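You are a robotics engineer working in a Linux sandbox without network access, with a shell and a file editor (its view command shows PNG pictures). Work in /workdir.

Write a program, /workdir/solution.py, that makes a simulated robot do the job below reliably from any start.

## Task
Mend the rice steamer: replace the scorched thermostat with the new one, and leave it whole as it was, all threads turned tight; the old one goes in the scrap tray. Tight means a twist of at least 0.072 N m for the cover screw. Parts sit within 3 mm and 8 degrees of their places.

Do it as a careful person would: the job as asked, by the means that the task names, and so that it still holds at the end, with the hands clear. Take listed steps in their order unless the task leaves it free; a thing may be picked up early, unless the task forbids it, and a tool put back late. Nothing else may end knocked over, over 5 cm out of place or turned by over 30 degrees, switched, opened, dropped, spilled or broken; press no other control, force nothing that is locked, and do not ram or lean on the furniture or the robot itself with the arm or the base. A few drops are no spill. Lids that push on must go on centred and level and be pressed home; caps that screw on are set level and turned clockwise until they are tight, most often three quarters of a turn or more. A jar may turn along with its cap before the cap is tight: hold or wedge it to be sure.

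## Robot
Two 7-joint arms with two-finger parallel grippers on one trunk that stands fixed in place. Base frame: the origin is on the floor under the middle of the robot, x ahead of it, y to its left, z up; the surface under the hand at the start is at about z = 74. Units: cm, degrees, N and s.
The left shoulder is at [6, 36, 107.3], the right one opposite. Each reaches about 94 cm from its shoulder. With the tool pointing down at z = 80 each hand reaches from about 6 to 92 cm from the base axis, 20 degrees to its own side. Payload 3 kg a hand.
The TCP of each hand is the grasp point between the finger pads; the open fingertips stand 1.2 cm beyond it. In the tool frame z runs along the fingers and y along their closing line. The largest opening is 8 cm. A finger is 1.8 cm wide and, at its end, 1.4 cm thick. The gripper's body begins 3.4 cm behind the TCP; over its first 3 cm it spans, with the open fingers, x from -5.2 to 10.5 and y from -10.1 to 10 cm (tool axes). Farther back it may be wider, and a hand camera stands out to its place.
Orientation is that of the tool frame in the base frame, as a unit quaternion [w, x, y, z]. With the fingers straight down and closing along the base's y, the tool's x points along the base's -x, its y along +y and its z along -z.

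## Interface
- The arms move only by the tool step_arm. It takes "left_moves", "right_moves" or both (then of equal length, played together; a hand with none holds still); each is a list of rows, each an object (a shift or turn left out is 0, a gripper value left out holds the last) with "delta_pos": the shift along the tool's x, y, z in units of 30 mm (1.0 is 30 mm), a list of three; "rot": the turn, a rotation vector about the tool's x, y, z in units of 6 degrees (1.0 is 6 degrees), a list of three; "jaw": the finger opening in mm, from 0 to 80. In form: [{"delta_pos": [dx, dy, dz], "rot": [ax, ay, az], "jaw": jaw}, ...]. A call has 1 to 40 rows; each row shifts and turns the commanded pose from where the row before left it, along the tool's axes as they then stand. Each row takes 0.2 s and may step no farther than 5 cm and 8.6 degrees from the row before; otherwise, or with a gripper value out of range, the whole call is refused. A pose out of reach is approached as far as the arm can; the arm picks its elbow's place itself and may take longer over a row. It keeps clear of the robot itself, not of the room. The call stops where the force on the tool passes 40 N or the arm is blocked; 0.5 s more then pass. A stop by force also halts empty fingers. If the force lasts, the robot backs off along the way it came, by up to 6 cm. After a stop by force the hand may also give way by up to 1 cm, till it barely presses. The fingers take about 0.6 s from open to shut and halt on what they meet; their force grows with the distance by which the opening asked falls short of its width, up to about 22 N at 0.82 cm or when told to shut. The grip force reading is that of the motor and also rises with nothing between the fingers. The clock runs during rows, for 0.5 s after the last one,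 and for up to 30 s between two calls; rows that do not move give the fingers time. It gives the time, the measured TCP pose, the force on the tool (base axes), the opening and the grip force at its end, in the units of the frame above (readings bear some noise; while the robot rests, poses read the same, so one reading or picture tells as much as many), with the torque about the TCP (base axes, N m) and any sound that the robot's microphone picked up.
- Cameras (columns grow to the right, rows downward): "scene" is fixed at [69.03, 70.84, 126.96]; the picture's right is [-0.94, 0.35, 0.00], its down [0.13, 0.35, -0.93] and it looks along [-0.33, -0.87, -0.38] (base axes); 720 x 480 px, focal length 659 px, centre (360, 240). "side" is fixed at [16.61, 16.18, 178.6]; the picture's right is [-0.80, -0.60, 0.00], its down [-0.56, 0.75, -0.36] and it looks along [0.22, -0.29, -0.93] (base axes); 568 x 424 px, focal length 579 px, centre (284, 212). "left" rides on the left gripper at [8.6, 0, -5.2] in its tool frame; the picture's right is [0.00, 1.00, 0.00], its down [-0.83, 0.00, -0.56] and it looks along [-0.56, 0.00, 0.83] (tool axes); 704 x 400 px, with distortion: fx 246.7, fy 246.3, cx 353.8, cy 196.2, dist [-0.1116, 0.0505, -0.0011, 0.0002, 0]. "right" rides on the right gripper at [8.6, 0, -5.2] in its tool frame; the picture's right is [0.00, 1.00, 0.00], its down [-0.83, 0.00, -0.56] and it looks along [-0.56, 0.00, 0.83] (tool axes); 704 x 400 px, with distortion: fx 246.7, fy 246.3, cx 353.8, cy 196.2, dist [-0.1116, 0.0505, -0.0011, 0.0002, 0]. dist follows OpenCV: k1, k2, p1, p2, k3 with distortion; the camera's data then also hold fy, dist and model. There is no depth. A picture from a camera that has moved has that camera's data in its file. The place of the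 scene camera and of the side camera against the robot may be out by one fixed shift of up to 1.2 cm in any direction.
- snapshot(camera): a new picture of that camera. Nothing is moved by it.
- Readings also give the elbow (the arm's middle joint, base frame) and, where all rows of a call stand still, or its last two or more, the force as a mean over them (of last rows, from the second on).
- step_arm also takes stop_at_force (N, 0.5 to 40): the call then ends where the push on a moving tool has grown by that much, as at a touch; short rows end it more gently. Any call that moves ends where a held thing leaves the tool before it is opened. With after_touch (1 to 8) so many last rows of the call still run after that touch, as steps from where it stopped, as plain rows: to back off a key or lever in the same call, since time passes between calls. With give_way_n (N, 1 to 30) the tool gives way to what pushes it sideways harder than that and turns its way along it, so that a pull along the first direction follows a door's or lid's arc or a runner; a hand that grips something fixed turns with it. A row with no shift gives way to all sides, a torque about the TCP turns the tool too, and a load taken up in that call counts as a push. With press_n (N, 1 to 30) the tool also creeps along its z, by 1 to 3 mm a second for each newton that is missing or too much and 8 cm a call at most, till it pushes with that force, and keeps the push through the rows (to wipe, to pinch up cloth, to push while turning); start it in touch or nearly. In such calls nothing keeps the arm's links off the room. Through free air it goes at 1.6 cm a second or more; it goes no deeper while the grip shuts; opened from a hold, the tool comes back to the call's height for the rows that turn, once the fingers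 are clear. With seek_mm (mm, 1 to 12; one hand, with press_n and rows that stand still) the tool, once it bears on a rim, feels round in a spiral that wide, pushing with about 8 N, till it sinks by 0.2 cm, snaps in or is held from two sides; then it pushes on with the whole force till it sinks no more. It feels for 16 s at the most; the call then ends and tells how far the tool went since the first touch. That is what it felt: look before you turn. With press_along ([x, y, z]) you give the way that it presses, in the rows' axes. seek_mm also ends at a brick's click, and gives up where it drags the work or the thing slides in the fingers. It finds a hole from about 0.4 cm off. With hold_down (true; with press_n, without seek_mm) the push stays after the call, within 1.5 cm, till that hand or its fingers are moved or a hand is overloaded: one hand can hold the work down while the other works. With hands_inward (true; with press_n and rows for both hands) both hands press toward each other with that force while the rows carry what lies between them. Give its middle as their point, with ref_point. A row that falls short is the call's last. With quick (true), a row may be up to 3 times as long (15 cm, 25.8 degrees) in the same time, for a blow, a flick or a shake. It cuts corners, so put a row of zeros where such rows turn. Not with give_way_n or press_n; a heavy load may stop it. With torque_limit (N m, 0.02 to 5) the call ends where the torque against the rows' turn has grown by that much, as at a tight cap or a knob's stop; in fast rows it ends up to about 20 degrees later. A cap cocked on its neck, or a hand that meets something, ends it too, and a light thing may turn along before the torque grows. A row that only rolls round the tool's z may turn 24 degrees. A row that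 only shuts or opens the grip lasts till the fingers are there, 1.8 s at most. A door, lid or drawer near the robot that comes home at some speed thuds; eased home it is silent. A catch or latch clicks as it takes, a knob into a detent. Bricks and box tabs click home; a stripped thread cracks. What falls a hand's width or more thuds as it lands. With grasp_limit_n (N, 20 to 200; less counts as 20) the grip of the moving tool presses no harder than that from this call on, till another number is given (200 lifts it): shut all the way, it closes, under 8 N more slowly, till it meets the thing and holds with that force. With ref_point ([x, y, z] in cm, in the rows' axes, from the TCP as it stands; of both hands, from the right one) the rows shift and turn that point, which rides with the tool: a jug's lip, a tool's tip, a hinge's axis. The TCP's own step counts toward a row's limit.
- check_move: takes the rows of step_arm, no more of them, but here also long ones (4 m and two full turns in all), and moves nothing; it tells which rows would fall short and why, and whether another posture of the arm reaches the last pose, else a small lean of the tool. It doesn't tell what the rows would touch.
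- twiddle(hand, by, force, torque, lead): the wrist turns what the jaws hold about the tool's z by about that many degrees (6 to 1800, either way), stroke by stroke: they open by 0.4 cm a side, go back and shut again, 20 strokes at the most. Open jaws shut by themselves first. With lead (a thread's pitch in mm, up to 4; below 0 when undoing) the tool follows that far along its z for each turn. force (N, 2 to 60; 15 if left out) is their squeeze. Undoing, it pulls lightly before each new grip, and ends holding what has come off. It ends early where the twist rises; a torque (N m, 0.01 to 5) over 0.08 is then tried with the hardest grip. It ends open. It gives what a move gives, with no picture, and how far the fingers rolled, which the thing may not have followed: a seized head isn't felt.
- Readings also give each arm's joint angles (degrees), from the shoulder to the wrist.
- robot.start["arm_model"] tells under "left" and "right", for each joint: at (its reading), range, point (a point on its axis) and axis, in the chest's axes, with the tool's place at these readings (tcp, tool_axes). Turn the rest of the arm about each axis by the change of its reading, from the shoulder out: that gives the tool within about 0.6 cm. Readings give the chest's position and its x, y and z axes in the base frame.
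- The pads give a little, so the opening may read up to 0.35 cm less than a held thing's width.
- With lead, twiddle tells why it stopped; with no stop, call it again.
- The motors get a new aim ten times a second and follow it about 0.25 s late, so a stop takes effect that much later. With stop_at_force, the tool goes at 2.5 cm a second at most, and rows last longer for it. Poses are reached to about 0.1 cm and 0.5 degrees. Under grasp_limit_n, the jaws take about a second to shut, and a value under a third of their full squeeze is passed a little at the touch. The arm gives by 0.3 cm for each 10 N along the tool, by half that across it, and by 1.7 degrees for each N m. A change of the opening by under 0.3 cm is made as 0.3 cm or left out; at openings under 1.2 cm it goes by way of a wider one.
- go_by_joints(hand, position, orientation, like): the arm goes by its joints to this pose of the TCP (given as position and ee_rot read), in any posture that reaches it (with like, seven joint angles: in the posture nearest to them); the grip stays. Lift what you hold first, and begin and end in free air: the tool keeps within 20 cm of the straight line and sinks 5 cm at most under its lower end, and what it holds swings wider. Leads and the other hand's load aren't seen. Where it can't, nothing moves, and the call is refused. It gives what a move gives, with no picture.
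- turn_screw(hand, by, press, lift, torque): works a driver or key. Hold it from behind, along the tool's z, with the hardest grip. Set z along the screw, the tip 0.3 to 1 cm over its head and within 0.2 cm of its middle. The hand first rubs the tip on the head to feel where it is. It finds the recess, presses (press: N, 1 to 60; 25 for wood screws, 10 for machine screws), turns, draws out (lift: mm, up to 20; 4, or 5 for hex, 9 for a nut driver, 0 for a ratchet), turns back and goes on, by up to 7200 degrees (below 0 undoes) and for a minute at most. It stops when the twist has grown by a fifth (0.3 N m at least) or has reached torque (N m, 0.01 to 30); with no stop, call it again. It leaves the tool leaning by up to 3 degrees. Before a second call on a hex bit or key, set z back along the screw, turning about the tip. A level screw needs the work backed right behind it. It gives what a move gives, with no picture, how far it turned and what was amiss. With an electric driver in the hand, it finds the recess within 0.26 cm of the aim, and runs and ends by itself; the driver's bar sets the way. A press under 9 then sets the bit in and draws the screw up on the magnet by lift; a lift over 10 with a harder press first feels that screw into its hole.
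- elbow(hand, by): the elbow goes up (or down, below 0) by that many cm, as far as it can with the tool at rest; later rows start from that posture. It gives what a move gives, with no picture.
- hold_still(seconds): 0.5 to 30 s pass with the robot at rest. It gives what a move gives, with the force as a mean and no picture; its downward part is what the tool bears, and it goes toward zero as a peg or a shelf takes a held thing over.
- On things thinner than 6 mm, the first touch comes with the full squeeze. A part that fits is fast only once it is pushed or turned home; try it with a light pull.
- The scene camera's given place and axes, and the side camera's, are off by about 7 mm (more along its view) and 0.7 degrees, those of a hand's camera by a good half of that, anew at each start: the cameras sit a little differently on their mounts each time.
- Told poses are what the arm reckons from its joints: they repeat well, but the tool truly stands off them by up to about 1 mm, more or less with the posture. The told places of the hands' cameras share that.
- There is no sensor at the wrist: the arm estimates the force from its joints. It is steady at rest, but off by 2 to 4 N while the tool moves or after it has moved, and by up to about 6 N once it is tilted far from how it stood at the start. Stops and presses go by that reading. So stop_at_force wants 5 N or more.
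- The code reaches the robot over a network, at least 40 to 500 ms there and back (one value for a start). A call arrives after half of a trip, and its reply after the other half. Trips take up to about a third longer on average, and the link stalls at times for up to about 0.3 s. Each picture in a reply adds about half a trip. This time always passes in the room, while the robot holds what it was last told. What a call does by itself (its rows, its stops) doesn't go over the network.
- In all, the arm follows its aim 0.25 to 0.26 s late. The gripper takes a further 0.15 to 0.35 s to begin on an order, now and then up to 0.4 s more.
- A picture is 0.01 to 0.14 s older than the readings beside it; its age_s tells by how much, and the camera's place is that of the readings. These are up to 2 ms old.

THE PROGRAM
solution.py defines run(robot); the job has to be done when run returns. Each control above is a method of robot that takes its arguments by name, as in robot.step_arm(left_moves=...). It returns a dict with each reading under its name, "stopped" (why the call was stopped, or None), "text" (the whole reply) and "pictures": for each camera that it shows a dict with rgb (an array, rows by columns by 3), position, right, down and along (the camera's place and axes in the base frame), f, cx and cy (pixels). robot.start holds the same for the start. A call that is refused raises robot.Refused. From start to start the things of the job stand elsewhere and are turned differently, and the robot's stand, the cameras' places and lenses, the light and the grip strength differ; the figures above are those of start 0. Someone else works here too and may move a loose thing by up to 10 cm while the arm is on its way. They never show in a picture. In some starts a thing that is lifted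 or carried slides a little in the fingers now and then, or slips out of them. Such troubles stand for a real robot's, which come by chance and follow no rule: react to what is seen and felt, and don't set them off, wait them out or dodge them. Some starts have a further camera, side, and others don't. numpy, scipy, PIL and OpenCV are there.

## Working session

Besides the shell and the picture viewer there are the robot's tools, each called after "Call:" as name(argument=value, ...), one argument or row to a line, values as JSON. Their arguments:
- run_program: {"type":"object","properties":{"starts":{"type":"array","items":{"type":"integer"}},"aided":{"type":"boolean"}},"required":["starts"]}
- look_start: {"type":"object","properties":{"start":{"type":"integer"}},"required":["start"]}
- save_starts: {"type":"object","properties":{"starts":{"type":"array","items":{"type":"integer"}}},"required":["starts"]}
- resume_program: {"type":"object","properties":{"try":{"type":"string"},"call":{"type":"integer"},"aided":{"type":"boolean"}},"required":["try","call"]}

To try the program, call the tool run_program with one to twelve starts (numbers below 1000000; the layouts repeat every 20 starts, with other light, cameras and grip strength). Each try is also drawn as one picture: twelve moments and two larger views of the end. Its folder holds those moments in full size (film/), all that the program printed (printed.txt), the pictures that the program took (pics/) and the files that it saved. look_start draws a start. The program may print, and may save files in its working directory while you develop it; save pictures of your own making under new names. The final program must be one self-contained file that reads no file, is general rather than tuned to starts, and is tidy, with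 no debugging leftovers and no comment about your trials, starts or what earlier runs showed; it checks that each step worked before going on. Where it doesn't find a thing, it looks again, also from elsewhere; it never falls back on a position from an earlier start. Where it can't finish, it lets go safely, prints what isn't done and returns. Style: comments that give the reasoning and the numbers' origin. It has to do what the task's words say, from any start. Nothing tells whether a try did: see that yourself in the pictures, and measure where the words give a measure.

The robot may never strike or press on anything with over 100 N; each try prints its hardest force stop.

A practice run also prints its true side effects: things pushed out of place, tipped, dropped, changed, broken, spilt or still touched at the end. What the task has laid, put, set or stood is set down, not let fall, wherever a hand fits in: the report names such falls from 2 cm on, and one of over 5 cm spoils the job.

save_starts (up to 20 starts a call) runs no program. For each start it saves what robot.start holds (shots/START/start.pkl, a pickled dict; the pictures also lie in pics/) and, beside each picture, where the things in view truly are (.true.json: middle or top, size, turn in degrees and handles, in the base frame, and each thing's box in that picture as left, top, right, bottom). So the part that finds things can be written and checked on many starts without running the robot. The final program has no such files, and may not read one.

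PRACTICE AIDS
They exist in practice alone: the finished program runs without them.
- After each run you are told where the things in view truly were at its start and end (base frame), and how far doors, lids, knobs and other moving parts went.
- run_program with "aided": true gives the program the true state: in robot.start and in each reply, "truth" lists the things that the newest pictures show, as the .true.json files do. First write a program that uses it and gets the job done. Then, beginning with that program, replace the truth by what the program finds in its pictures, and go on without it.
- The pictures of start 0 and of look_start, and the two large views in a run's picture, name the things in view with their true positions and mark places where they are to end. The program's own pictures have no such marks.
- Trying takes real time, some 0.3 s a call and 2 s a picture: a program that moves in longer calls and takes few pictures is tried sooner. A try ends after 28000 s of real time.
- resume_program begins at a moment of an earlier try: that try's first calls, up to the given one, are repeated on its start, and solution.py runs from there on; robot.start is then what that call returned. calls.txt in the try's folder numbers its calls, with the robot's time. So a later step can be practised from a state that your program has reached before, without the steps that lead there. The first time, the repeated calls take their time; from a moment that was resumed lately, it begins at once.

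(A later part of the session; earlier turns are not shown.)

```bash
cd /workdir; for s in 3 6 8; do echo == $s; grep -v "drv" runs/022_start$s/printed.txt | head -24 | cut -c1-75 | awk '/^    /{printf "%s|%s|%s  ",$2,$5,$6; next}{print "\n" $0}'; done; for s in 1 2 4 5 7 9 10 14 18; do grep "cover lift" runs/022_start$s/printed.txt | cut -c1-150; done
```

```text
== 3

  86 l cover touch [57.77  9.69 97.58] F [-1.1 -2.5  1. ] Tz 0.12 o 3.1 29.
0.1|89.9]|77.0  0.16|90.0]|-97.0  0.2|90.0]|167.0  0.24|90.1]|77.0  0.3|90.1]|-13.0  0.35|90.2]|173.0  0.4|90.2]|81.0  0.47|90.3]|-13.0  0.49|90.3]|174.0  
 176 l screw done [57.76 11.15 99.08] F [-0.6  0.4 -1.3] Tz -0.01 o 3.1 29.
0.1|89.9]|63.0  0.15|90.0]|-23.0  0.16|90.0]|159.0  0.22|90.1]|-22.0  0.25|90.1]|160.0  0.25|90.1]|-22.0  0.31|90.2]|158.0  0.36|90.2]|63.0  0.39|90.3]|-110.0  
 266 l screw done [57.79 -4.17 99.03] F [-1.3  0.5  0.1] Tz -0.04 o 3.1 28.

 308 l cover grip [57.8   3.42 91.5 ] F [-2.  -1.2  2. ] Tz 0.01 o 3.93 29.

 309 l cover lift [57.79  3.43 92.03] F [-0.8  1.8 -7. ] Tz -0.01 o 3.93 28

 311 l cover up [57.84  3.44 96.71] F [-1.1  0.6  0.9] Tz 0.11 o 2.94 0.1 |
== 6

  98 l cover touch [57.84 19.61 97.52] F [ 1.3 -0.5  2.8] Tz 0.04 o 3.15 24
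0.11|89.9]|82.0  0.17|90.0]|-94.0  0.2|90.0]|87.0  0.23|90.1]|-93.0  0.27|90.1]|88.0  0.32|90.2]|-4.0  0.36|90.2]|177.0  0.42|90.2]|-1.0  0.44|90.3]|179.0  
 192 l screw done [57.74 21.04 99.05] F [-0.4 -1.4  0.3] Tz 0.0 o 3.12 23.6
0.12|89.9]|158.0  0.15|90.0]|-14.0  0.2|90.0]|-111.0  0.26|90.1]|75.0  0.32|90.1]|-20.0  0.37|90.2]|165.0  0.39|90.2]|-14.0  0.41|90.3]|165.0  0.46|90.3]|-15.0  
 289 l screw done [57.79  5.85 99.15] F [-0.8 -0.2  0.4] Tz 0.1 o 3.1 23.6 

 336 l cover grip [57.86 13.5  91.47] F [0.3 0.3 2.1] Tz 0.03 o 3.95 23.8 |

 338 l cover lift [57.76 13.49 91.88] F [  0.5  -1.5 -11.4] Tz 0.09 o 3.95 

 340 l cover up [57.8  13.48 96.87] F [  0.3  -1.7 -11.6] Tz 0.08 o 3.95 24
== 8

 102 l cover touch [52.79 19.67 97.44] F [ 0.2 -0.5  0.6] Tz 0.05 o 3.11 22
0.11|89.9]|86.0  0.17|90.0]|-1.0  0.24|90.1]|-94.0  0.27|90.1]|92.0  0.33|90.2]|-1.0  0.33|90.2]|-178.0  0.38|90.2]|87.0  0.45|90.3]|-87.0  0.46|90.3]|176.0  
 201 l screw done [52.77 21.13 99.06] F [ 2.3 -1.  -0.4] Tz 0.07 o 3.11 22.
0.03|89.9]|69.0  0.08|90.0]|-104.0  0.13|90.0]|159.0  0.15|90.1]|-14.0  0.21|90.1]|-111.0  0.24|90.2]|76.0  0.28|90.2]|-105.0  0.29|90.2]|73.0  0.33|90.3]|-22.0  
 301 l screw done [52.93  5.85 98.92] F [ 3.3 -0.1  1.8] Tz 0.05 o 3.11 22.

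 353 l cover grip [52.87 13.5  91.47] F [ 2.3 -2.5  2.5] Tz -0.05 o 3.95 22

 355 l cover lift [52.89 13.44 92.08] F [ 3.2 -2.2 -5.2] Tz -0.07 o 3.95 21

 357 l cover up [52.92 13.54 95.88] F [ 2.8 -1.7  1.3] Tz -0.03 o 2.17 0.0 
 294 l cover lift [57.79  8.52 92.28] F [-2.2  0.  -1.7] Tz -0.08 o 3.92 33.5 | rice ste [57.8, 8.5, 91.5] y-89.0 t0 rel[-0.01 -0.02  0.78] | 
 286 l cover lift [47.89 13.24 92.34] F [-1.1 -0.3 -1.9] Tz -0.11 o 3.93 34.5 | rice ste [47.9, 13.2, 91.6] y-90.0 t0 rel[-0.01 -0.04  0.74] | 
 296 l cover lift [51.51  9.8  92.31] F [-1.2 -0.8 -5.1] Tz -0.13 o 3.91 42.4 | rice ste [51.4, 9.8, 91.5] y-26.0 t1 rel[0.11 0.   0.81] | 
 327 l cover lift [52.93  8.54 92.26] F [-0.1 -0.5 -2.7] Tz -0.2 o 3.94 28.8 | rice ste [52.8, 8.5, 91.4] y-90.0 t0 rel[ 0.13 -0.04  0.86] | 
 308 l cover lift [57.9  13.54 92.27] F [ 1.6  0.8 -1. ] Tz -0.06 o 3.91 34.2 | rice ste [57.9, 13.5, 91.5] y-90.0 t0 rel[ 0.   -0.04  0.77] | 
 331 l cover lift [47.85 13.51 92.28] F [ 0.5 -0.3 -2.5] Tz -0.15 o 3.94 25.0 | rice ste [47.8, 13.5, 91.5] y-90.0 t0 rel[ 0.05 -0.01  0.78] | 
 292 l cover lift [47.89  8.51 92.28] F [ 0.4  0.3 -0.9] Tz -0.05 o 3.92 32.2 | rice ste [47.9, 8.5, 91.5] y-90.0 t1 rel[-0.01 -0.01  0.78] | 
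 328 l cover lift [57.69  8.55 92.26] F [-1.3 -0.3 -2.2] Tz -0.04 o 3.93 23.1 | rice ste [57.7, 8.6, 91.5] y-87.0 t1 rel[-0.01  0.05  0.76] | 
 345 l cover lift [57.89  8.48 92.26] F [-0.5 -1.5 -3.2] Tz 0.05 o 3.92 25.5 | rice ste [57.8, 8.5, 91.4] y-90.0 t0 rel[0.1  0.02 0.86] | 
```

```bash
cd /workdir; cat > dev/brief.py <<'EOF'
import sys,re
f=sys.argv[1]; pat=re.compile(sys.argv[2])
for l in open(f):
    if pat.search(l[:28]):
        l=re.sub(r'Tz \S+ ','',l); l=re.sub(r'stopped in row \d+ \(\w+ hand\): the ','STOP ',l); l=l.replace('force on the tool changed by as much as was asked; the','touch'); l=re.sub(r' +',' ',l); l=re.sub(r'; (stubby s|cover sc)[^;|]*','',l)
        print(l[:int(sys.argv[3]) if len(sys.argv)>3 else 170].rstrip())
EOF
for s in 1 4 10; do echo == $s; python dev/brief.py runs/022_start$s/printed.txt ' r (lever|spring|old|new) ' 150 | head -14; done
```

```text
== 1
 324 r lever grip [54.43 8.47 89.75] F [ 1. -1.2 1. ] o 0.5 32.7 | switch l [54.5, 8.5, 88.8] y-90.0 t0 rel[-0.07 0.03 0.95] |
 326 r lever lift [54.51 8.51 90.51] F [-0.2 -0.6 -1.1] o 0.5 32.6 | switch l [54.6, 8.5, 89.6] y-90.0 t0 rel[-0.09 -0.01 0.91] |
 327 r lever up [54.54 8.49 94.77] F [ 0.3 0.8 -0.8] o 0.5 32.9 | switch l [54.6, 8.5, 93.8] y-90.0 t0 rel[-0.06 0.01 0.97] |
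 331 r lever over [ 60.95 -21.52 80.63] F [-0.4 0.6 -0.2] o 0.5 33.6 | switch l [61.0, -21.5, 79.7] y-90.0 t0 rel[-0.05 0.02 0.93] |
 337 r lever down [ 60.83 -21.57 76.72] F [ 1.3 0.3 -0.3] o 0.5 32.9 | switch l [60.9, -21.6, 75.8] y-90.0 t0 rel[-0.07 -0.03 0.92] | STOP touch
 340 r lever placed [ 60.77 -21.62 82.72] F [ 0.4 1.3 -1. ] o 1.6 0.0 | switch l [60.9, -21.6, 75.8] y-90.0 t0 rel[-0.12 0.02 6.92] |
 350 r spring grip [57.86 8.46 88.36] F [0. 1.1 0.8] o 2.35 26.0 | thermost [57.8, 8.5, 87.6] y-89.0 t0 rel[0.06 0.04 0.76] |
 351 r spring lift [57.77 8.48 89.16] F [-0.2 -0.6 -0.3] o 2.35 25.3 | thermost [57.7, 8.5, 88.4] y-90.0 t0 rel[0.07 0.02 0.76] |
 353 r spring up [57.75 8.45 93.3 ] F [-0.4 -0.1 -0.3] o 2.35 26.1 | thermost [57.7, 8.5, 92.6] y-89.0 t0 rel[0.05 0.05 0.7 ] |
 357 r spring over [61.56 -7.72 85.82] F [-0.5 -0.7 2.4] o 2.35 20.8 | thermost [61.5, -7.7, 85.0] y-71.0 t4 rel[ 0.07 -0.04 0.82] | STOP force on the
 361 r spring down [62.07 -7.51 85.19] F [-0.8 0.2 1.9] o 2.35 20.3 | new ther [61.1, -8.1, 77.1] y111.0 t0 rel[ 1.34 -1.82 7.85] ; thermost [62.1, -7
 364 r spring placed [62.16 -7.51 85.48] F [-1.2 -0.6 1.7] o 3.15 0.1 | new ther [61.1, -8.1, 77.1] y111.0 t0 rel[ 1.39 -1.55 8.21] ; thermost [110.3,
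 372 r old grip [57.77 8.48 87.51] F [-0.2 -0.4 1.3] o 3.67 33.4 | scorched [57.8, 8.5, 87.2] y-90.0 t0 rel[-0.03 0.02 0.31] |
 374 r old lift [57.83 8.54 88.35] F [0.5 0.7 0.2] o 2.55 0.0 | scorched [57.8, 8.5, 87.1] y-90.0 t0 rel[ 0.04 -0.04 1.25] | STOP held thing left the
== 4
 326 r lever grip [50.23 7. 90.66] F [-0.2 -0.1 -1.7] o 1.1 0.1 | switch l [50.0, 6.9, 88.8] y-27.0 t0 rel[ 0.23 -0.09 1.86] | STOP force on the tool
 327 r lever lift [50.07 6.91 90.6 ] F [1.2 0.4 0.7] o 1.1 0.1 | switch l [49.9, 6.8, 88.8] y-27.0 t0 rel[ 0.18 -0.11 1.8 ] |
 328 r lever up [50.13 6.82 94.61] F [ 1. 2.3 -3.2] o 1.1 0.1 | switch l [49.9, 6.8, 88.8] y-27.0 t0 rel[ 0.2 -0.05 5.81] |
 332 r lever over [ 54.95 -21.17 80.86] F [ 0.5 -0.2 -0.3] o 1.1 0.1 | switch l [49.9, 6.8, 88.8] y-27.0 t0 rel[ 4.95 27.93 -8.15] |
 341 r lever down [ 58.89 -43.87 76.15] F [ 1. 1.5 -1.3] o 1.1 0.1 | | STOP force on the tool passed its limit at 40 N (the readin
 343 r lever placed [ 58.91 -43.84 76.82] F [ 0.7 -1.7 -1.8] o 1.6 0.0 | | STOP force on the tool passed its limit at 40 N (the reading
 354 r spring grip [51.78 9.88 89.6 ] F [ 0.6 -1.2 2.7] o 1.93 0.6 | thermost [51.4, 9.9, 87.6] y-26.0 t0 rel[0.4 0.03 2. ] |
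 355 r spring lift [51.74 9.85 89.58] F [6.2 1.2 7.8] o 1.89 0.1 | thermost [51.4, 9.9, 87.6] y-26.0 t0 rel[0.36 0.04 1.98] |
 357 r spring up [51.23 9.81 92.83] F [ 0. -2.4 -3.3] o 1.91 0.1 | thermost [51.3, 9.9, 87.6] y-26.0 t0 rel[-0.1 0.11 5.23] |
 361 r spring over [69.09 -6.95 82.29] F [0.2 0.5 0.6] o 1.91 0.0 | |
 367 r spring down [ 85.37 -22.56 80.58] F [-1.3 -0.4 -2.4] o 1.91 0.0 | new ther [69.1, -6.9, 77.1] y45.0 t0 rel[16.31 15.63 3.45] | STOP touch
 370 r spring placed [ 85.32 -22.52 84.37] F [ 0.6 -0.7 -1.6] o 3.2 0.0 | new ther [69.1, -6.9, 77.1] y45.0 t0 rel[16.27 15.59 7.24] |
 380 r old grip [51.55 9.94 89.59] F [ 0.3 -3.4 6.7] o 0.41 42.2 | |
 382 r old lift [51.55 9.96 89.55] F [ 2.5 -3. 26.4] o 0.41 41.6 | scorched [51.4, 9.9, 87.1] y-26.0 t0 rel[ 0.16 -0.05 2.45] |
== 10
 321 r lever grip [44.58 8.46 89.78] F [0.6 1.6 0.1] o 0.51 32.1 | switch l [44.6, 8.4, 88.8] y-90.0 t0 rel[-0.01 -0.06 0.98] |
 322 r lever lift [44.58 8.48 90.49] F [0.8 0.6 0.4] o 0.51 32.5 | switch l [44.5, 8.4, 89.5] y-90.0 t1 rel[ 0.08 -0.08 0.99] |
 324 r lever up [44.68 8.49 94.8 ] F [-0.7 0.3 -1.3] o 0.51 31.8 | switch l [44.6, 8.5, 93.8] y-90.0 t1 rel[0.08 0.01 1. ] |
 327 r lever over [ 50.77 -21.52 80.68] F [ 0. -0.1 0.5] o 0.51 32.0 | switch l [50.7, -21.5, 79.8] y-90.0 t1 rel[0.07 0.02 0.88] |
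 333 r lever down [ 50.99 -21.61 76.77] F [1.4 0.5 0.9] o 0.51 32.0 | switch l [50.9, -21.6, 75.8] y-90.0 t0 rel[0.1 0.01 0.97] | STOP touch
 336 r lever placed [ 51. -21.56 82.7 ] F [ 1.2 1.1 -1.3] o 1.62 0.1 | switch l [50.9, -21.6, 75.8] y-90.0 t0 rel[ 0.11 -0.07 6.9 ] |
 345 r spring grip [47.91 8.43 88.37] F [ 1.3 2.1 -1.3] o 2.38 19.1 | thermost [47.9, 8.4, 87.6] y-90.0 t0 rel[ 0.01 -0.03 0.77] |
 346 r spring lift [47.97 8.49 89.21] F [ 3.5 1.4 -1.3] o 2.38 18.7 | thermost [47.9, 8.5, 88.5] y-90.0 t1 rel[0.07 0.02 0.71] |
 348 r spring up [47.82 8.53 93.38] F [0.8 0.1 1.5] o 2.38 18.6 | thermost [47.8, 8.5, 92.6] y-90.0 t0 rel[ 0.02 -0.03 0.78] |
 352 r spring over [52.78 -8.31 85.71] F [ 1.1 -2.4 0.9] o 2.38 18.3 | thermost [52.7, -8.3, 85.0] y-88.0 t6 rel[ 0.1 -0.07 0.7 ] | STOP force on the
 356 r spring down [53.1 -7.96 84.99] F [0.9 0.9 1.5] o 2.38 19.3 | new ther [52.2, -8.7, 77.1] y78.0 t0 rel[ 1.18 -2.05 7.62] ; thermost [53.0, -7.9,
 358 r spring placed [53.24 -7.99 85.72] F [0.1 0.9 0.4] o 3.18 0.1 | new ther [52.2, -8.7, 77.1] y78.0 t0 rel[ 1.22 -1.49 8.5 ] ; thermost [56.2, -4.
 367 r old grip [47.9 8.47 87.53] F [-0.1 2. 0.4] o 3.68 32.4 | scorched [47.8, 8.4, 87.2] y-90.0 t0 rel[ 0.1 -0.07 0.33] |
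 368 r old lift [47.85 8.44 88.26] F [ 2.6 3.9 -1.8] o 3.68 32.1 | scorched [47.8, 8.4, 87.9] y-89.0 t0 rel[ 0.05 -0.04 0.36] |
```

```bash
cd /workdir; for s in 1 2 5 7 9 14 18; do echo == $s; python dev/brief.py runs/022_start$s/printed.txt ' r (old (grip|lift|up|down)|new (lift|down|placed)|lever2 (down|placed)|spring (down|placed))|cover2 (down|placed)' 250 | sed -E 's/ rel\[[^]]*\]//g; s/ o [0-9.]+ [0-9.]+//; s/rice ste|upturned|thermost|switch l|scorched|new ther/&/g' | cut -c1-165; done
```

```text
== 1
 361 r spring down [62.07 -7.51 85.19] F [-0.8 0.2 1.9] | new ther [61.1, -8.1, 77.1] y111.0 t0 ; thermost [62.1, -7.4, 84.4] y-69.0 t9 | STOP touch
 364 r spring placed [62.16 -7.51 85.48] F [-1.2 -0.6 1.7] | new ther [61.1, -8.1, 77.1] y111.0 t0 ; thermost [110.3, 29.3, 75.2] y37.0 t90 | STOP force on the tool 
 372 r old grip [57.77 8.48 87.51] F [-0.2 -0.4 1.3] | scorched [57.8, 8.5, 87.2] y-90.0 t0 |
 374 r old lift [57.83 8.54 88.35] F [0.5 0.7 0.2] | scorched [57.8, 8.5, 87.1] y-90.0 t0 | STOP held thing left the tool; the commanded pose is now the
 376 r old up [57.79 8.49 92.46] F [ 0.2 -0.7 -1.3] | scorched [57.8, 8.5, 91.3] y-89.0 t1 |
 385 r old down [ 47.86 -16.96 78.76] F [-0.2 0. 1.7] | scorched [47.8, -17.0, 77.6] y-89.0 t0 | STOP touch
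 404 r new lift [62.04 -7.09 85.06] F [ 1.1 1.9 -0.1] | new ther [61.1, -8.1, 77.1] y111.0 t0 | STOP force on the tool passed its limit at 46 N (the readin
 416 r new down [54.7 25.13 87.03] F [-0.4 0.3 1.5] | new ther [61.1, -8.1, 77.1] y111.0 t0 ; thermost [117.8, 36.6, 75.2] y-128.0 t93 |
 419 r new placed [54.66 25.16 93.52] F [ 0.7 1.1 -0.2] | new ther [61.1, -8.1, 77.1] y111.0 t0 |
 441 r lever2 down [54.58 8.48 90.64] F [0.3 0.3 1.1] | new ther [61.1, -8.1, 77.1] y111.0 t0 ; switch l [54.5, 8.5, 89.7] y-90.0 t0 | STOP touch
 443 r lever2 placed [54.55 8.43 95.62] F [ 0.4 1.2 -0.4] | new ther [61.1, -8.1, 77.1] y111.0 t0 ; switch l [53.4, 7.4, 86.8] y-59.0 t2 |
 471 l cover2 down [57.8 8.54 92.43] F [-0.9 -0.2 1.2] | rice ste [57.8, 8.5, 91.5] y-90.0 t1 ; upturned [56.0, 8.5, 82.9] y-94.0 t0 | STOP touch c
 474 l cover2 placed [57.75 8.54 97.45] F [-0.4 -0.4 0. ] | rice ste [57.8, 8.6, 91.5] y-89.0 t5 ; upturned [56.0, 8.5, 82.9] y-94.0 t0 |
== 2
 350 r spring down [57.22 -5.15 78.42] F [ 0.4 1.1 -1.2] | new ther [57.2, -5.2, 77.1] y92.0 t0 ; thermost [57.2, -5.2, 77.6] y-90.0 t0 | STOP touch
 352 r spring placed [57.22 -5.16 84.38] F [ 0.2 1.9 -2.8] | new ther [57.2, -5.2, 77.1] y92.0 t0 ; thermost [57.2, -5.2, 77.6] y-90.0 t0 |
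 360 r old grip [47.96 13.39 87.52] F [ 2.5 4.3 -1.1] | scorched [47.9, 13.4, 87.2] y-90.0 t0 |
 361 r old lift [47.91 13.3 88.36] F [ 2.1 1. -2.4] | scorched [47.8, 13.3, 88.0] y-91.0 t1 |
 363 r old up [47.89 13.43 92.55] F [ 1.1 0.6 -3.3] | scorched [47.8, 13.4, 92.2] y-90.0 t0 |
 373 r old down [ 37.86 -11.95 77.91] F [-1.4 1.1 0.2] | scorched [37.8, -12.0, 77.6] y-90.0 t0 | STOP touch
 389 r new lift [57.18 -5.23 78.23] F [ 2.3 0.9 -1.5] | new ther [57.2, -5.3, 77.8] y92.0 t0 |
 400 r new down [47.93 13.46 87.56] F [ 0.8 2.2 -1.5] | new ther [47.9, 13.4, 87.2] y92.0 t0 ; thermost [47.9, 13.5, 87.6] y-90.0 t0 | STOP touch
 403 r new placed [47.92 13.48 93.58] F [ 0.6 1.9 -2.1] | new ther [47.9, 13.4, 87.1] y92.0 t0 ; thermost [47.9, 13.5, 87.6] y-90.0 t0 |
 424 r lever2 down [44.51 13.44 89.78] F [ 2. 0.5 -0.4] | new ther [47.9, 13.4, 87.1] y92.0 t0 ; switch l [44.6, 13.4, 88.8] y-90.0 t0 | STOP touch
 426 r lever2 placed [44.58 13.37 95.7 ] F [ 1.3 0.4 -2.3] | new ther [47.9, 13.4, 87.1] y92.0 t0 ; switch l [44.6, 13.4, 88.8] y-90.0 t0 |
 453 l cover2 down [47.9 13.5 91.59] F [-0.9 0.5 3.1] | rice ste [47.9, 13.4, 90.7] y-90.0 t0 ; upturned [46.8, 13.4, 82.9] y-90.0 t0 | STOP touch
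 456 l cover2 placed [47.88 13.49 97.53] F [-1.2 -0.2 -1.2] | rice ste [47.9, 13.4, 90.7] y-90.0 t0 ; upturned [46.8, 13.4, 82.9] y-90.0 t0 |
== 5
 406 r spring down [ 59.25 -12.05 78.41] F [ 0.4 -0.7 0.7] | new ther [59.2, -11.9, 77.1] y-19.0 t0 ; thermost [59.2, -12.0, 77.6] y-90.0 t0 | STOP touch
 409 r spring placed [ 59.17 -12.06 84.3 ] F [-0.3 -0.1 -0.4] | new ther [59.2, -11.9, 77.1] y-19.0 t0 ; thermost [59.2, -12.0, 77.6] y-90.0 t0 |
 420 r old grip [52.81 8.5 87.53] F [ 0.5 -0.1 -0.2] | scorched [52.9, 8.5, 87.2] y-90.0 t0 |
 422 r old lift [52.87 8.48 88.26] F [-2.1 -1.6 -2.9] | scorched [52.9, 8.5, 87.9] y-90.0 t1 |
 424 r old up [52.97 8.46 92.55] F [ 0.4 0. -1.2] | scorched [53.0, 8.5, 92.2] y-90.0 t1 |
 437 r old down [ 42.82 -17.12 77.94] F [ 0.4 -0.2 0. ] | scorched [42.9, -17.1, 77.6] y-90.0 t0 | STOP touch
 457 r new lift [ 59.19 -11.85 78.35] F [ 0.3 0. -2. ] | new ther [59.2, -11.8, 77.9] y-19.0 t0 |
 469 r new down [52.99 8.52 88.39] F [ 0. -0.5 0.2] | new ther [53.0, 8.5, 87.9] y-19.0 t0 ; thermost [53.0, 8.5, 88.4] y-90.0 t0 | STOP touch
 472 r new placed [52.95 8.49 93.6 ] F [ 0. 0.2 -0.5] | new ther [52.9, 8.5, 87.1] y-18.0 t0 ; thermost [53.0, 8.5, 87.6] y-89.0 t0 |
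 498 r lever2 down [49.67 8.5 89.74] F [ 0.6 -0.4 1.4] | new ther [52.9, 8.5, 87.1] y-18.0 t0 ; switch l [49.6, 8.5, 88.8] y-90.0 t0 | STOP touch
 502 r lever2 placed [49.65 8.48 95.71] F [ 1.2 0.3 -0.6] | new ther [52.9, 8.5, 87.1] y-18.0 t0 ; switch l [49.6, 8.5, 88.8] y-90.0 t0 |
 533 l cover2 down [52.9 8.44 91.6 ] F [ 0.8 3.1 -1.3] | rice ste [52.9, 8.4, 90.7] y-90.0 t0 ; upturned [51.8, 8.5, 82.9] y-90.0 t0 | STOP touch
 537 l cover2 placed [52.87 8.39 97.58] F [ 0. -1.4 0. ] | rice ste [52.9, 8.5, 90.7] y-90.0 t0 ; upturned [51.8, 8.5, 82.9] y-90.0 t0 |
== 7
 377 r spring down [68.73 -3.42 79.59] F [ 2. 0.1 -0.7] | new ther [68.7, -3.4, 77.1] y-47.0 t0 ; thermost [68.7, -3.4, 78.8] y-90.0 t1 | STOP touch
 380 r spring placed [68.8 -3.38 84.29] F [ 0.6 0.4 -2. ] | new ther [68.7, -3.4, 77.1] y-47.0 t0 ; thermost [68.7, -3.4, 77.6] y-90.0 t0 |
 390 r old grip [57.92 13.43 87.58] F [1.3 0.5 0.6] | scorched [57.9, 13.4, 87.1] y-90.0 t0 |
 391 r old lift [57.89 13.53 88.3 ] F [ 0.3 -0.7 -0.9] | scorched [57.8, 13.5, 87.9] y-90.0 t0 |
 393 r old up [57.88 13.47 92.49] F [-0.3 0.1 -0.8] | scorched [57.8, 13.5, 92.0] y-90.0 t0 |
 402 r old down [ 53.12 -10.94 78. ] F [ 2.6 -0.7 1.6] | scorched [53.1, -10.9, 77.5] y-90.0 t0 | STOP touch
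 418 r new lift [68.69 -3.39 78.36] F [ 0.8 0.1 -0.5] | new ther [68.7, -3.4, 77.9] y-47.0 t0 |
 428 r new down [57.95 13.47 87.6 ] F [ 0.9 -0.3 1.9] | new ther [57.9, 13.5, 87.2] y-47.0 t0 ; thermost [58.0, 13.4, 87.6] y-91.0 t0 | STOP touch
 432 r new placed [57.89 13.47 93.52] F [ 2.9 1.9 -1.3] | new ther [57.9, 13.5, 87.1] y-47.0 t0 ; thermost [58.0, 13.5, 87.6] y-91.0 t0 |
 453 r lever2 down [55.31 13.51 91.95] F [1.4 0.5 3. ] | new ther [57.9, 13.5, 87.1] y-47.0 t0 ; switch l [54.6, 13.5, 91.1] y-90.0 t22 | STOP touch
 456 r lever2 placed [55.27 13.38 95.76] F [ 1.2 -0.7 0.4] | new ther [57.9, 13.5, 87.1] y-47.0 t0 ; switch l [54.6, 13.5, 88.8] y-90.0 t0 |
 483 l cover2 down [57.94 13.51 91.6 ] F [ 1.8 0.9 -1.9] | rice ste [57.9, 13.5, 90.7] y-90.0 t0 ; upturned [56.8, 13.5, 82.9] y-90.0 t0 | STOP touch
 486 l cover2 placed [57.9 13.47 97.41] F [ 2.1 0.5 -1.6] | rice ste [57.9, 13.5, 90.7] y-90.0 t0 ; upturned [56.8, 13.5, 82.9] y-90.0 t0 |
== 9
 412 r spring down [58.93 -4.97 78.34] F [-1.9 0.1 0.8] | new ther [58.8, -5.0, 77.1] y168.0 t0 ; thermost [58.9, -4.9, 77.6] y-90.0 t0 | STOP touch
 416 r spring placed [58.93 -4.9 84.35] F [-1.1 0.6 -1.3] | new ther [58.8, -5.0, 77.1] y168.0 t0 ; thermost [58.9, -4.9, 77.6] y-90.0 t0 |
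 427 r old grip [47.84 13.47 87.48] F [0.1 0.3 1. ] | scorched [47.8, 13.5, 87.1] y-90.0 t0 |
 429 r old lift [47.79 13.47 88.3 ] F [-1.7 0.4 -0.1] | scorched [47.8, 13.5, 88.0] y-90.0 t0 |
 431 r old up [47.81 13.5 92.52] F [-1.4 1.7 -0.4] | scorched [47.8, 13.5, 92.2] y-90.0 t0 |
 444 r old down [ 37.78 -12.05 77.89] F [-2.3 0.3 0.3] | scorched [37.8, -12.0, 77.6] y-89.0 t0 | STOP touch
 464 r new lift [58.86 -5.01 78.33] F [-0.7 -1.3 -0.8] | new ther [58.9, -5.0, 78.0] y168.0 t0 |
 479 r new down [47.86 13.48 87.52] F [-0.7 0.4 0.6] | new ther [47.8, 13.5, 87.1] y168.0 t0 ; thermost [47.9, 13.5, 87.6] y-90.0 t0 | STOP touch
 482 r new placed [47.84 13.45 93.57] F [-1.1 0.1 -1.1] | new ther [47.8, 13.5, 87.1] y168.0 t0 ; thermost [47.9, 13.5, 87.6] y-90.0 t0 |
 512 r lever2 down [44.59 13.56 89.72] F [-1.7 0.3 1.7] | new ther [47.8, 13.5, 87.1] y168.0 t0 ; switch l [44.6, 13.5, 88.8] y-90.0 t0 | STOP touch
 515 r lever2 placed [44.61 13.46 95.71] F [-0.8 0.5 -0.5] | new ther [47.8, 13.5, 87.1] y168.0 t0 ; switch l [44.6, 13.5, 88.8] y-90.0 t0 |
 548 l cover2 down [47.86 13.48 91.57] F [ 0.6 -0.2 1.2] | rice ste [47.9, 13.5, 90.7] y-90.0 t0 ; upturned [46.8, 13.5, 82.9] y-90.0 t0 | STOP touch
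 551 l cover2 placed [47.84 13.5 97.49] F [ 0.4 -0.8 -1.6] | rice ste [47.9, 13.5, 90.7] y-90.0 t0 ; upturned [46.8, 13.5, 82.9] y-90.0 t0 |
== 14
 404 r spring down [ 65.84 -10.72 78.36] F [ 0.5 -2. -0.2] | new ther [65.8, -10.8, 77.1] y-66.0 t0 ; thermost [65.8, -10.7, 77.6] y-85.0 t0 | STOP touch
 408 r spring placed [ 65.73 -10.78 84.29] F [ 0.6 0.7 -0.5] | new ther [65.8, -10.8, 77.1] y-66.0 t0 ; thermost [65.8, -10.7, 77.6] y-85.0 t0 |
 418 r old grip [57.71 8.46 87.47] F [-0.9 -0.5 0.7] | scorched [57.7, 8.5, 87.1] y-87.0 t0 |
 420 r old lift [57.65 8.58 88.32] F [-1. -0.1 -0.8] | scorched [57.6, 8.6, 88.0] y-87.0 t0 |
 422 r old up [57.76 8.4 92.48] F [-0.3 -1.9 -0.7] | scorched [57.7, 8.4, 92.1] y-87.0 t0 |
 434 r old down [ 53.37 -15.31 77.9 ] F [ 0.1 -1.5 0.3] | scorched [53.4, -15.3, 77.6] y-87.0 t0 | STOP touch
 454 r new lift [ 65.82 -10.79 78.43] F [ 0. -2.2 -1.2] | new ther [65.8, -10.8, 78.0] y-66.0 t1 |
 467 r new down [57.7 8.59 87.58] F [-0.1 -1.6 -0.4] | new ther [57.7, 8.6, 87.2] y-66.0 t1 ; thermost [57.7, 8.6, 87.6] y-85.0 t1 | STOP touch
 470 r new placed [57.76 8.59 93.61] F [ 0.1 -0.6 -0.1] | new ther [57.7, 8.5, 87.1] y-65.0 t0 ; thermost [57.7, 8.6, 87.6] y-87.0 t0 |
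 496 r lever2 down [54.4 8.51 90.48] F [-0.1 0.2 0.2] | new ther [57.7, 8.5, 87.1] y-65.0 t0 ; switch l [54.4, 8.5, 89.7] y-90.0 t1 | STOP touch
 499 r lever2 placed [54.35 8.47 95.72] F [-0.2 -0.3 -0.8] | new ther [57.7, 8.5, 87.1] y-65.0 t0 ; switch l [54.4, 8.5, 89.3] y-90.0 t6 |
 532 l cover2 down [57.57 8.55 92.39] F [ 0.1 -1.8 -0.5] | rice ste [57.7, 8.6, 91.5] y-90.0 t0 ; upturned [56.6, 8.5, 82.9] y-87.0 t0 | STOP touch
 536 l cover2 placed [57.53 8.55 97.47] F [-0.5 -2.2 -4. ] | rice ste [57.7, 8.6, 91.5] y-90.0 t0 ; upturned [56.6, 8.5, 82.9] y-87.0 t0 |
== 18
 432 r spring down [ 67.56 -11.96 78.3 ] F [-0.7 -0.1 0.4] | new ther [67.5, -12.0, 77.1] y78.0 t0 ; thermost [67.6, -12.0, 77.6] y-90.0 t0 | STOP touch
 436 r spring placed [ 67.53 -11.99 84.3 ] F [-0.9 -0.7 -2.8] | new ther [67.5, -12.0, 77.1] y78.0 t0 ; thermost [67.5, -12.0, 77.6] y-90.0 t0 |
 448 r old grip [57.92 8.51 87.42] F [ 0. 1.1 -1.7] | scorched [57.9, 8.5, 87.2] y-90.0 t0 |
 450 r old lift [57.86 8.49 88.34] F [ 0.3 0.5 -2.3] | scorched [57.8, 8.5, 88.1] y-90.0 t1 |
 452 r old up [57.89 8.51 92.55] F [-0.1 0.2 -1.8] | scorched [57.9, 8.5, 92.3] y-90.0 t0 |
 464 r old down [ 47.85 -16.96 77.83] F [1.5 0.7 0. ] | scorched [47.8, -16.9, 77.5] y-90.0 t0 | STOP touch
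 485 r new lift [ 67.5 -12.09 78.35] F [ 0.8 0.7 -0.3] | new ther [67.6, -12.1, 78.0] y78.0 t0 |
 498 r new down [57.89 8.51 88.23] F [-0.6 0.1 -0.2] | new ther [57.9, 8.5, 87.9] y78.0 t0 ; thermost [57.9, 8.5, 88.3] y-90.0 t0 | STOP touch
 502 r new placed [57.81 8.58 93.62] F [ 0.5 0.9 -0.7] | new ther [57.9, 8.5, 87.1] y78.0 t0 ; thermost [57.8, 8.5, 87.6] y-90.0 t0 |
 530 r lever2 down [54.46 8.51 89.78] F [0. 0.7 0.6] | new ther [57.9, 8.5, 87.1] y78.0 t0 ; switch l [54.5, 8.5, 88.8] y-90.0 t0 | STOP touch
 533 r lever2 placed [54.47 8.5 95.69] F [-0.2 1.3 -0.7] | new ther [57.9, 8.5, 87.1] y78.0 t0 ; switch l [54.5, 8.5, 88.8] y-90.0 t0 |
 568 l cover2 down [57.95 8.49 92.05] F [ 0.1 -0.2 -5.2] | rice ste [57.9, 8.5, 91.1] y-90.0 t0 ; upturned [56.8, 8.5, 82.9] y-90.0 t0 | STOP touch
 572 l cover2 placed [57.91 8.52 97.47] F [ 0.4 -1.7 -1.5] | rice ste [57.9, 8.5, 90.7] y-90.0 t0 ; upturned [56.8, 8.5, 82.9] y-90.0 t0 |
```

```bash
cd /workdir; sed -n 7,30p runs/022_start4/printed.txt | cut -c1-110; grep -n "passed" runs/022_start{7,14}/printed.txt | cut -c1-120
```

```text
    0 0.17 [57.8, 21.1, 90.0] 176.0 [-4.3 -0.7  7.5] 96.9 
    1 0.23 [57.8, 21.1, 90.0] 93.0 [-0.5  0.7  9.6] 97.0 
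    2 0.29 [57.8, 21.1, 90.1] 4.0 [-1.7 -0.8  7.6] 96.3 
    3 0.34 [57.8, 21.1, 90.1] -87.0 [-5.9  1.   7.3] 97.2 
    4 0.38 [57.8, 21.1, 90.2] -176.0 [-0.7  1.  10.3] 96.6 
    5 0.46 [57.8, 21.1, 90.3] 93.0 [-0.8 -0.3  6.9] 96.5 
    6 0.53 [57.8, 21.1, 90.3] 3.0 [-1.   2.1  8.6] 96.0 
    7 0.51 [57.9, 21.1, 90.3] -87.0 [-0.7 -1.3  9. ] 96.1 
    8 0.54 [57.9, 21.1, 90.3] -180.0 [ 1.4 -1.2  6.7] 96.0 
 170 l screw done [57.78 21.17 98.84] F [ 0.2 -0.9 -0.8] Tz -0.05 o 3.08 42.0 | cover sc [57.9, 21.1, 90.3] y-
    0 0.14 [57.8, 5.9, 89.9] 161.0 [-3.8 -0.1 10.1] 96.2 
    1 0.19 [57.8, 5.9, 90.0] 75.0 [-2.5  1.5  7.3] 96.3 
    2 0.26 [57.8, 5.9, 90.1] -12.0 [-1.  -0.8  8.8] 95.7 
    3 0.3 [57.8, 5.9, 90.1] -102.0 [-2.3 -1.1  9.5] 96.1 
    4 0.36 [57.9, 5.9, 90.2] 168.0 [-3.1  0.1 11.8] 96.1 
    5 0.44 [57.9, 5.9, 90.2] 72.0 [-3.4  1.   8.6] 95.1 
    6 0.5 [57.9, 5.9, 90.3] -16.0 [-2.5  0.7  8.9] 95.6 
    7 0.5 [57.9, 5.8, 90.3] -106.0 [-1.8  1.8  9.1] 95.8 
    8 0.25 [57.9, 6.3, 90.3] -63.0 [0.1 3.9 6. ] 93.8 
 257 l screw done [57.86  5.83 98.85] F [-0.2  0.1 -3.8] Tz -0.13 o 3.49 39.1 | cover sc [44.5, 13.3, 90.3] y-
 262 l drv back [ 44.97   4.26 109.46] F [-2.4  1.6 -3.2] Tz 0.33 o 3.49 38.9 | stubby s [44.4, 2.9, 107.7] y-
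 269 r drv shut [4.4810e+01 2.0000e-02 1.0594e+02] F [-5.3 -5.3  0.5] Tz 0.17 o 0.54 41.8 | stubby s [44.4, 3.
 278 r drv low [41.63  2.15 88.43] F [-2.3 -2.3  3.2] Tz 0.04 o 0.5 42.5 | stubby s [41.4, 5.8, 89.9] y-92.0 t
 279 r drv down [41.54  2.19 88.32] F [-3.3 -0.4 -1.3] Tz 0.09 o 0.49 42.3 | stubby s [41.3, 5.8, 89.8] y-92.0
```

```bash
cd /workdir && ls && cat src/arm.py && cat dev/cam.py
```

```text
dev
pics
runs
shots
solution.py
src
start0
import cv2
import numpy as np
from scipy.optimize import least_squares
from scipy.spatial.transform import Rotation

UP = np.array([0.0, 0.0, 1.0])
DOWN = np.diag([-1.0, 1.0, -1.0])


class Trouble(Exception):
    """A step that did not work and could not be made good."""


def turn(axis, degrees):
    return Rotation.from_euler(axis, degrees, degrees=True).as_matrix()


def unit(v):
    return v / np.linalg.norm(v, axis=-1, keepdims=True)


def wrap(degrees):
    return (degrees + 180.0) % 360.0 - 180.0


def heading(v):
    return np.degrees(np.arctan2(v[1], v[0]))


def at(p, z):
    return np.array([p[0], p[1], z])


def down(yaw):
    return turn("z", yaw) @ DOWN


def rotvec(R):
    return Rotation.from_matrix(R).as_rotvec(degrees=True)


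def rotmat(v):
    return Rotation.from_rotvec(v, degrees=True).as_matrix()


class Arm:
    def __init__(self, robot, side):
        self.robot, self.side = robot, side
        self.reply = robot.start
        model = robot.start["arm_model"][side]
        self.wrist_range = np.array(model["range"][6], float) + [12, -12]
        self.wrist_sense = np.sign(np.dot(model["axis"][6], model["tool_axes"][2]))
        self.shoulder = np.array(model["point"][0][:2])

    def read(self, name):
        return np.array(self.reply[f"{self.side}_{name}"], float)

    @property
    def p(self):
        return self.read("position")

    @property
    def R(self):
        return Rotation.from_quat(np.roll(self.read("ee_rot"), -1)).as_matrix()

    @property
    def yaw(self):
        return heading(-self.R[:, 0])

    @property
    def gap(self):
        return float(self.read("opening"))

    def roll_room(self, target=None):
        """How far the wrist can roll about the tool's z, as (least, most) degrees."""
        room = np.sort((self.wrist_range - self.read("joint angles")[6]) * self.wrist_sense)
        if target is not None:
            room -= heading(target[:2] - self.shoulder) - heading(self.p[:2] - self.shoulder)
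        return room

    def play(self, rows, **options):
        for i in range(0, len(rows), 40):
            self.reply = self.robot.step_arm(**{self.side + "_moves": rows[i:i + 40]}, **options)
            if self.reply["stopped"]:
                break
        return self.reply["stopped"]

    @staticmethod
    def roll_rows(angle, pace=22.0):
        n = int(np.ceil(abs(angle) / pace))
        return [{"rot": [0, 0, angle / n / 6]} for _ in range(n)]

    @staticmethod
    def line_rows(p0, R0, p1, R1, pace):
        spin = rotvec(R0.T @ R1)
        n = int(max(np.linalg.norm(p1 - p0) / pace, np.linalg.norm(spin) / 8.0)) + 1
        return [{"delta_pos": ((R0 @ rotmat(spin * k / n)).T @ (p1 - p0) / n / 3).tolist(),
                 "rot": (spin / n / 6).tolist()} for k in range(n)]

    def move(self, p, R=None, jaw=None, pace=4.0, **options):
        rows = self.line_rows(self.p, self.R, np.array(p, float), self.R if R is None else R, pace)
        if jaw is not None:
            rows[0]["jaw"] = 10.0 * jaw
        return self.play(rows, **options)

    def settle(self, p, R, tries=2):
        for _ in range(tries):
            if np.linalg.norm(self.p - p) < 0.04 and np.linalg.norm(rotvec(self.R.T @ R)) < 0.35:
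                break
            self.move(p, R)

    def travel(self, p, R, jaw=None, height=97.0):
        p0, R0, p = self.p, self.R, np.array(p, float)
        rel = R0.T @ R
        roll = np.degrees(np.arctan2(rel[1, 0] - rel[0, 1], rel[0, 0] + rel[1, 1]))
        least, most = self.roll_room(p)
        roll = min((roll, roll - 360, roll + 360), key=lambda r: max(least - r, r - most, 0) + abs(r) / 1e3)
        if abs(roll) < 20 and np.linalg.norm((p - p0)[:2]) < 2.0:
            height = min(p0[2], p[2])
        p1, p2 = at(p0, max(p0[2], height)), at(p, max(p[2], height))
        rows = self.line_rows(p0, R0, p1, R0, 4.0) if p1[2] > p0[2] else []
        if abs(roll) >= 20:
            rows += self.roll_rows(roll)
            R0 = R0 @ turn("z", roll)
        rows += self.line_rows(p1, R0, p2, R, 4.0)
        if p2[2] > p[2]:
            rows += self.line_rows(p2, R, p, R, 4.0)
        if jaw is not None:
            rows[0]["jaw"] = 10.0 * jaw
        return self.play(rows)

    def grip(self, width):
        self.play([{"jaw": 10.0 * width}, {}])
        return self.gap

    def touch(self, z, R=None, force=5.0):
        return self.move(at(self.p, z), R, pace=0.2, stop_at_force=force)
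import numpy as np, cv2, json
def load(path):
    d=json.load(open(path[:-4]+'.json')); d['rgb']=cv2.imread(path)[:,:,::-1].copy(); return d
def project(pic,P):
    P=np.asarray(P,float)-np.array(pic['position'])
    z=P@np.array(pic['along']); x=P@np.array(pic['right'])/z; y=P@np.array(pic['down'])/z
    if 'dist' in pic:
        k1,k2,p1,p2,k3=pic['dist']; r2=x*x+y*y; g=1+r2*(k1+r2*(k2+r2*k3))
        x,y=x*g+2*p1*x*y+p2*(r2+2*x*x), y*g+p1*(r2+2*y*y)+2*p2*x*y
    return np.stack([pic['cx']+pic['f']*x,pic['cy']+pic.get('fy',pic['f'])*y],-1)
def ray(pic,uv):
    K=np.array([[pic['f'],0,pic['cx']],[0,pic.get('fy',pic['f']),pic['cy']],[0,0,1]])
    n=cv2.undistortPointsIter(np.array(uv,float).reshape(-1,1,2),K,np.array(pic.get('dist',[0]*5),float),None,None,(3,50,1e-7)).reshape(-1,2)
    d=n[:,:1]*np.array(pic['right'])+n[:,1:]*np.array(pic['down'])+np.array(pic['along'])
    return d/np.linalg.norm(d,axis=1,keepdims=True)
def hit(pic,uv,z):
    d=ray(pic,uv); o=np.array(pic['position']); return o+d*((z-o[2])/d[:,2:])
def ortho(pic,c,half,z,res,grid=1):
    hx,hy=half if hasattr(half,'__len__') else (half,half)
    xs=c[0]+hx-np.arange(int(2*hx/res))*res; ys=c[1]+hy-np.arange(int(2*hy/res))*res
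    X,Y=np.meshgrid(xs,ys,indexing='ij')
    uv=project(pic,np.stack([X,Y,np.full_like(X,z)],-1)).astype(np.float32)
    im=cv2.remap(pic['rgb'],uv[...,0],uv[...,1],cv2.INTER_CUBIC)[:,:,::-1].copy()
    if grid:
        for x in np.arange(np.ceil(xs[-1]/grid)*grid,xs[0],grid):
            v=int(round((xs[0]-x)/res)); cv2.line(im,(0,v),(8,v),(255,0,0)); cv2.putText(im,'%g'%x,(10,v+4),0,0.35,(255,0,0))
            for y in np.arange(np.ceil(ys[-1]/grid)*grid,ys[0],grid):
                u=int(round((ys[0]-y)/res)); cv2.circle(im,(u,v),1,(255,0,0),-1)
        for y in np.arange(np.ceil(ys[-1]/grid)*grid,ys[0],grid):
            u=int(round((ys[0]-y)/res)); cv2.line(im,(u,0),(u,8),(255,0,0)); cv2.putText(im,'%g'%y,(u-6,18),0,0.35,(255,0,0))
    return im
```

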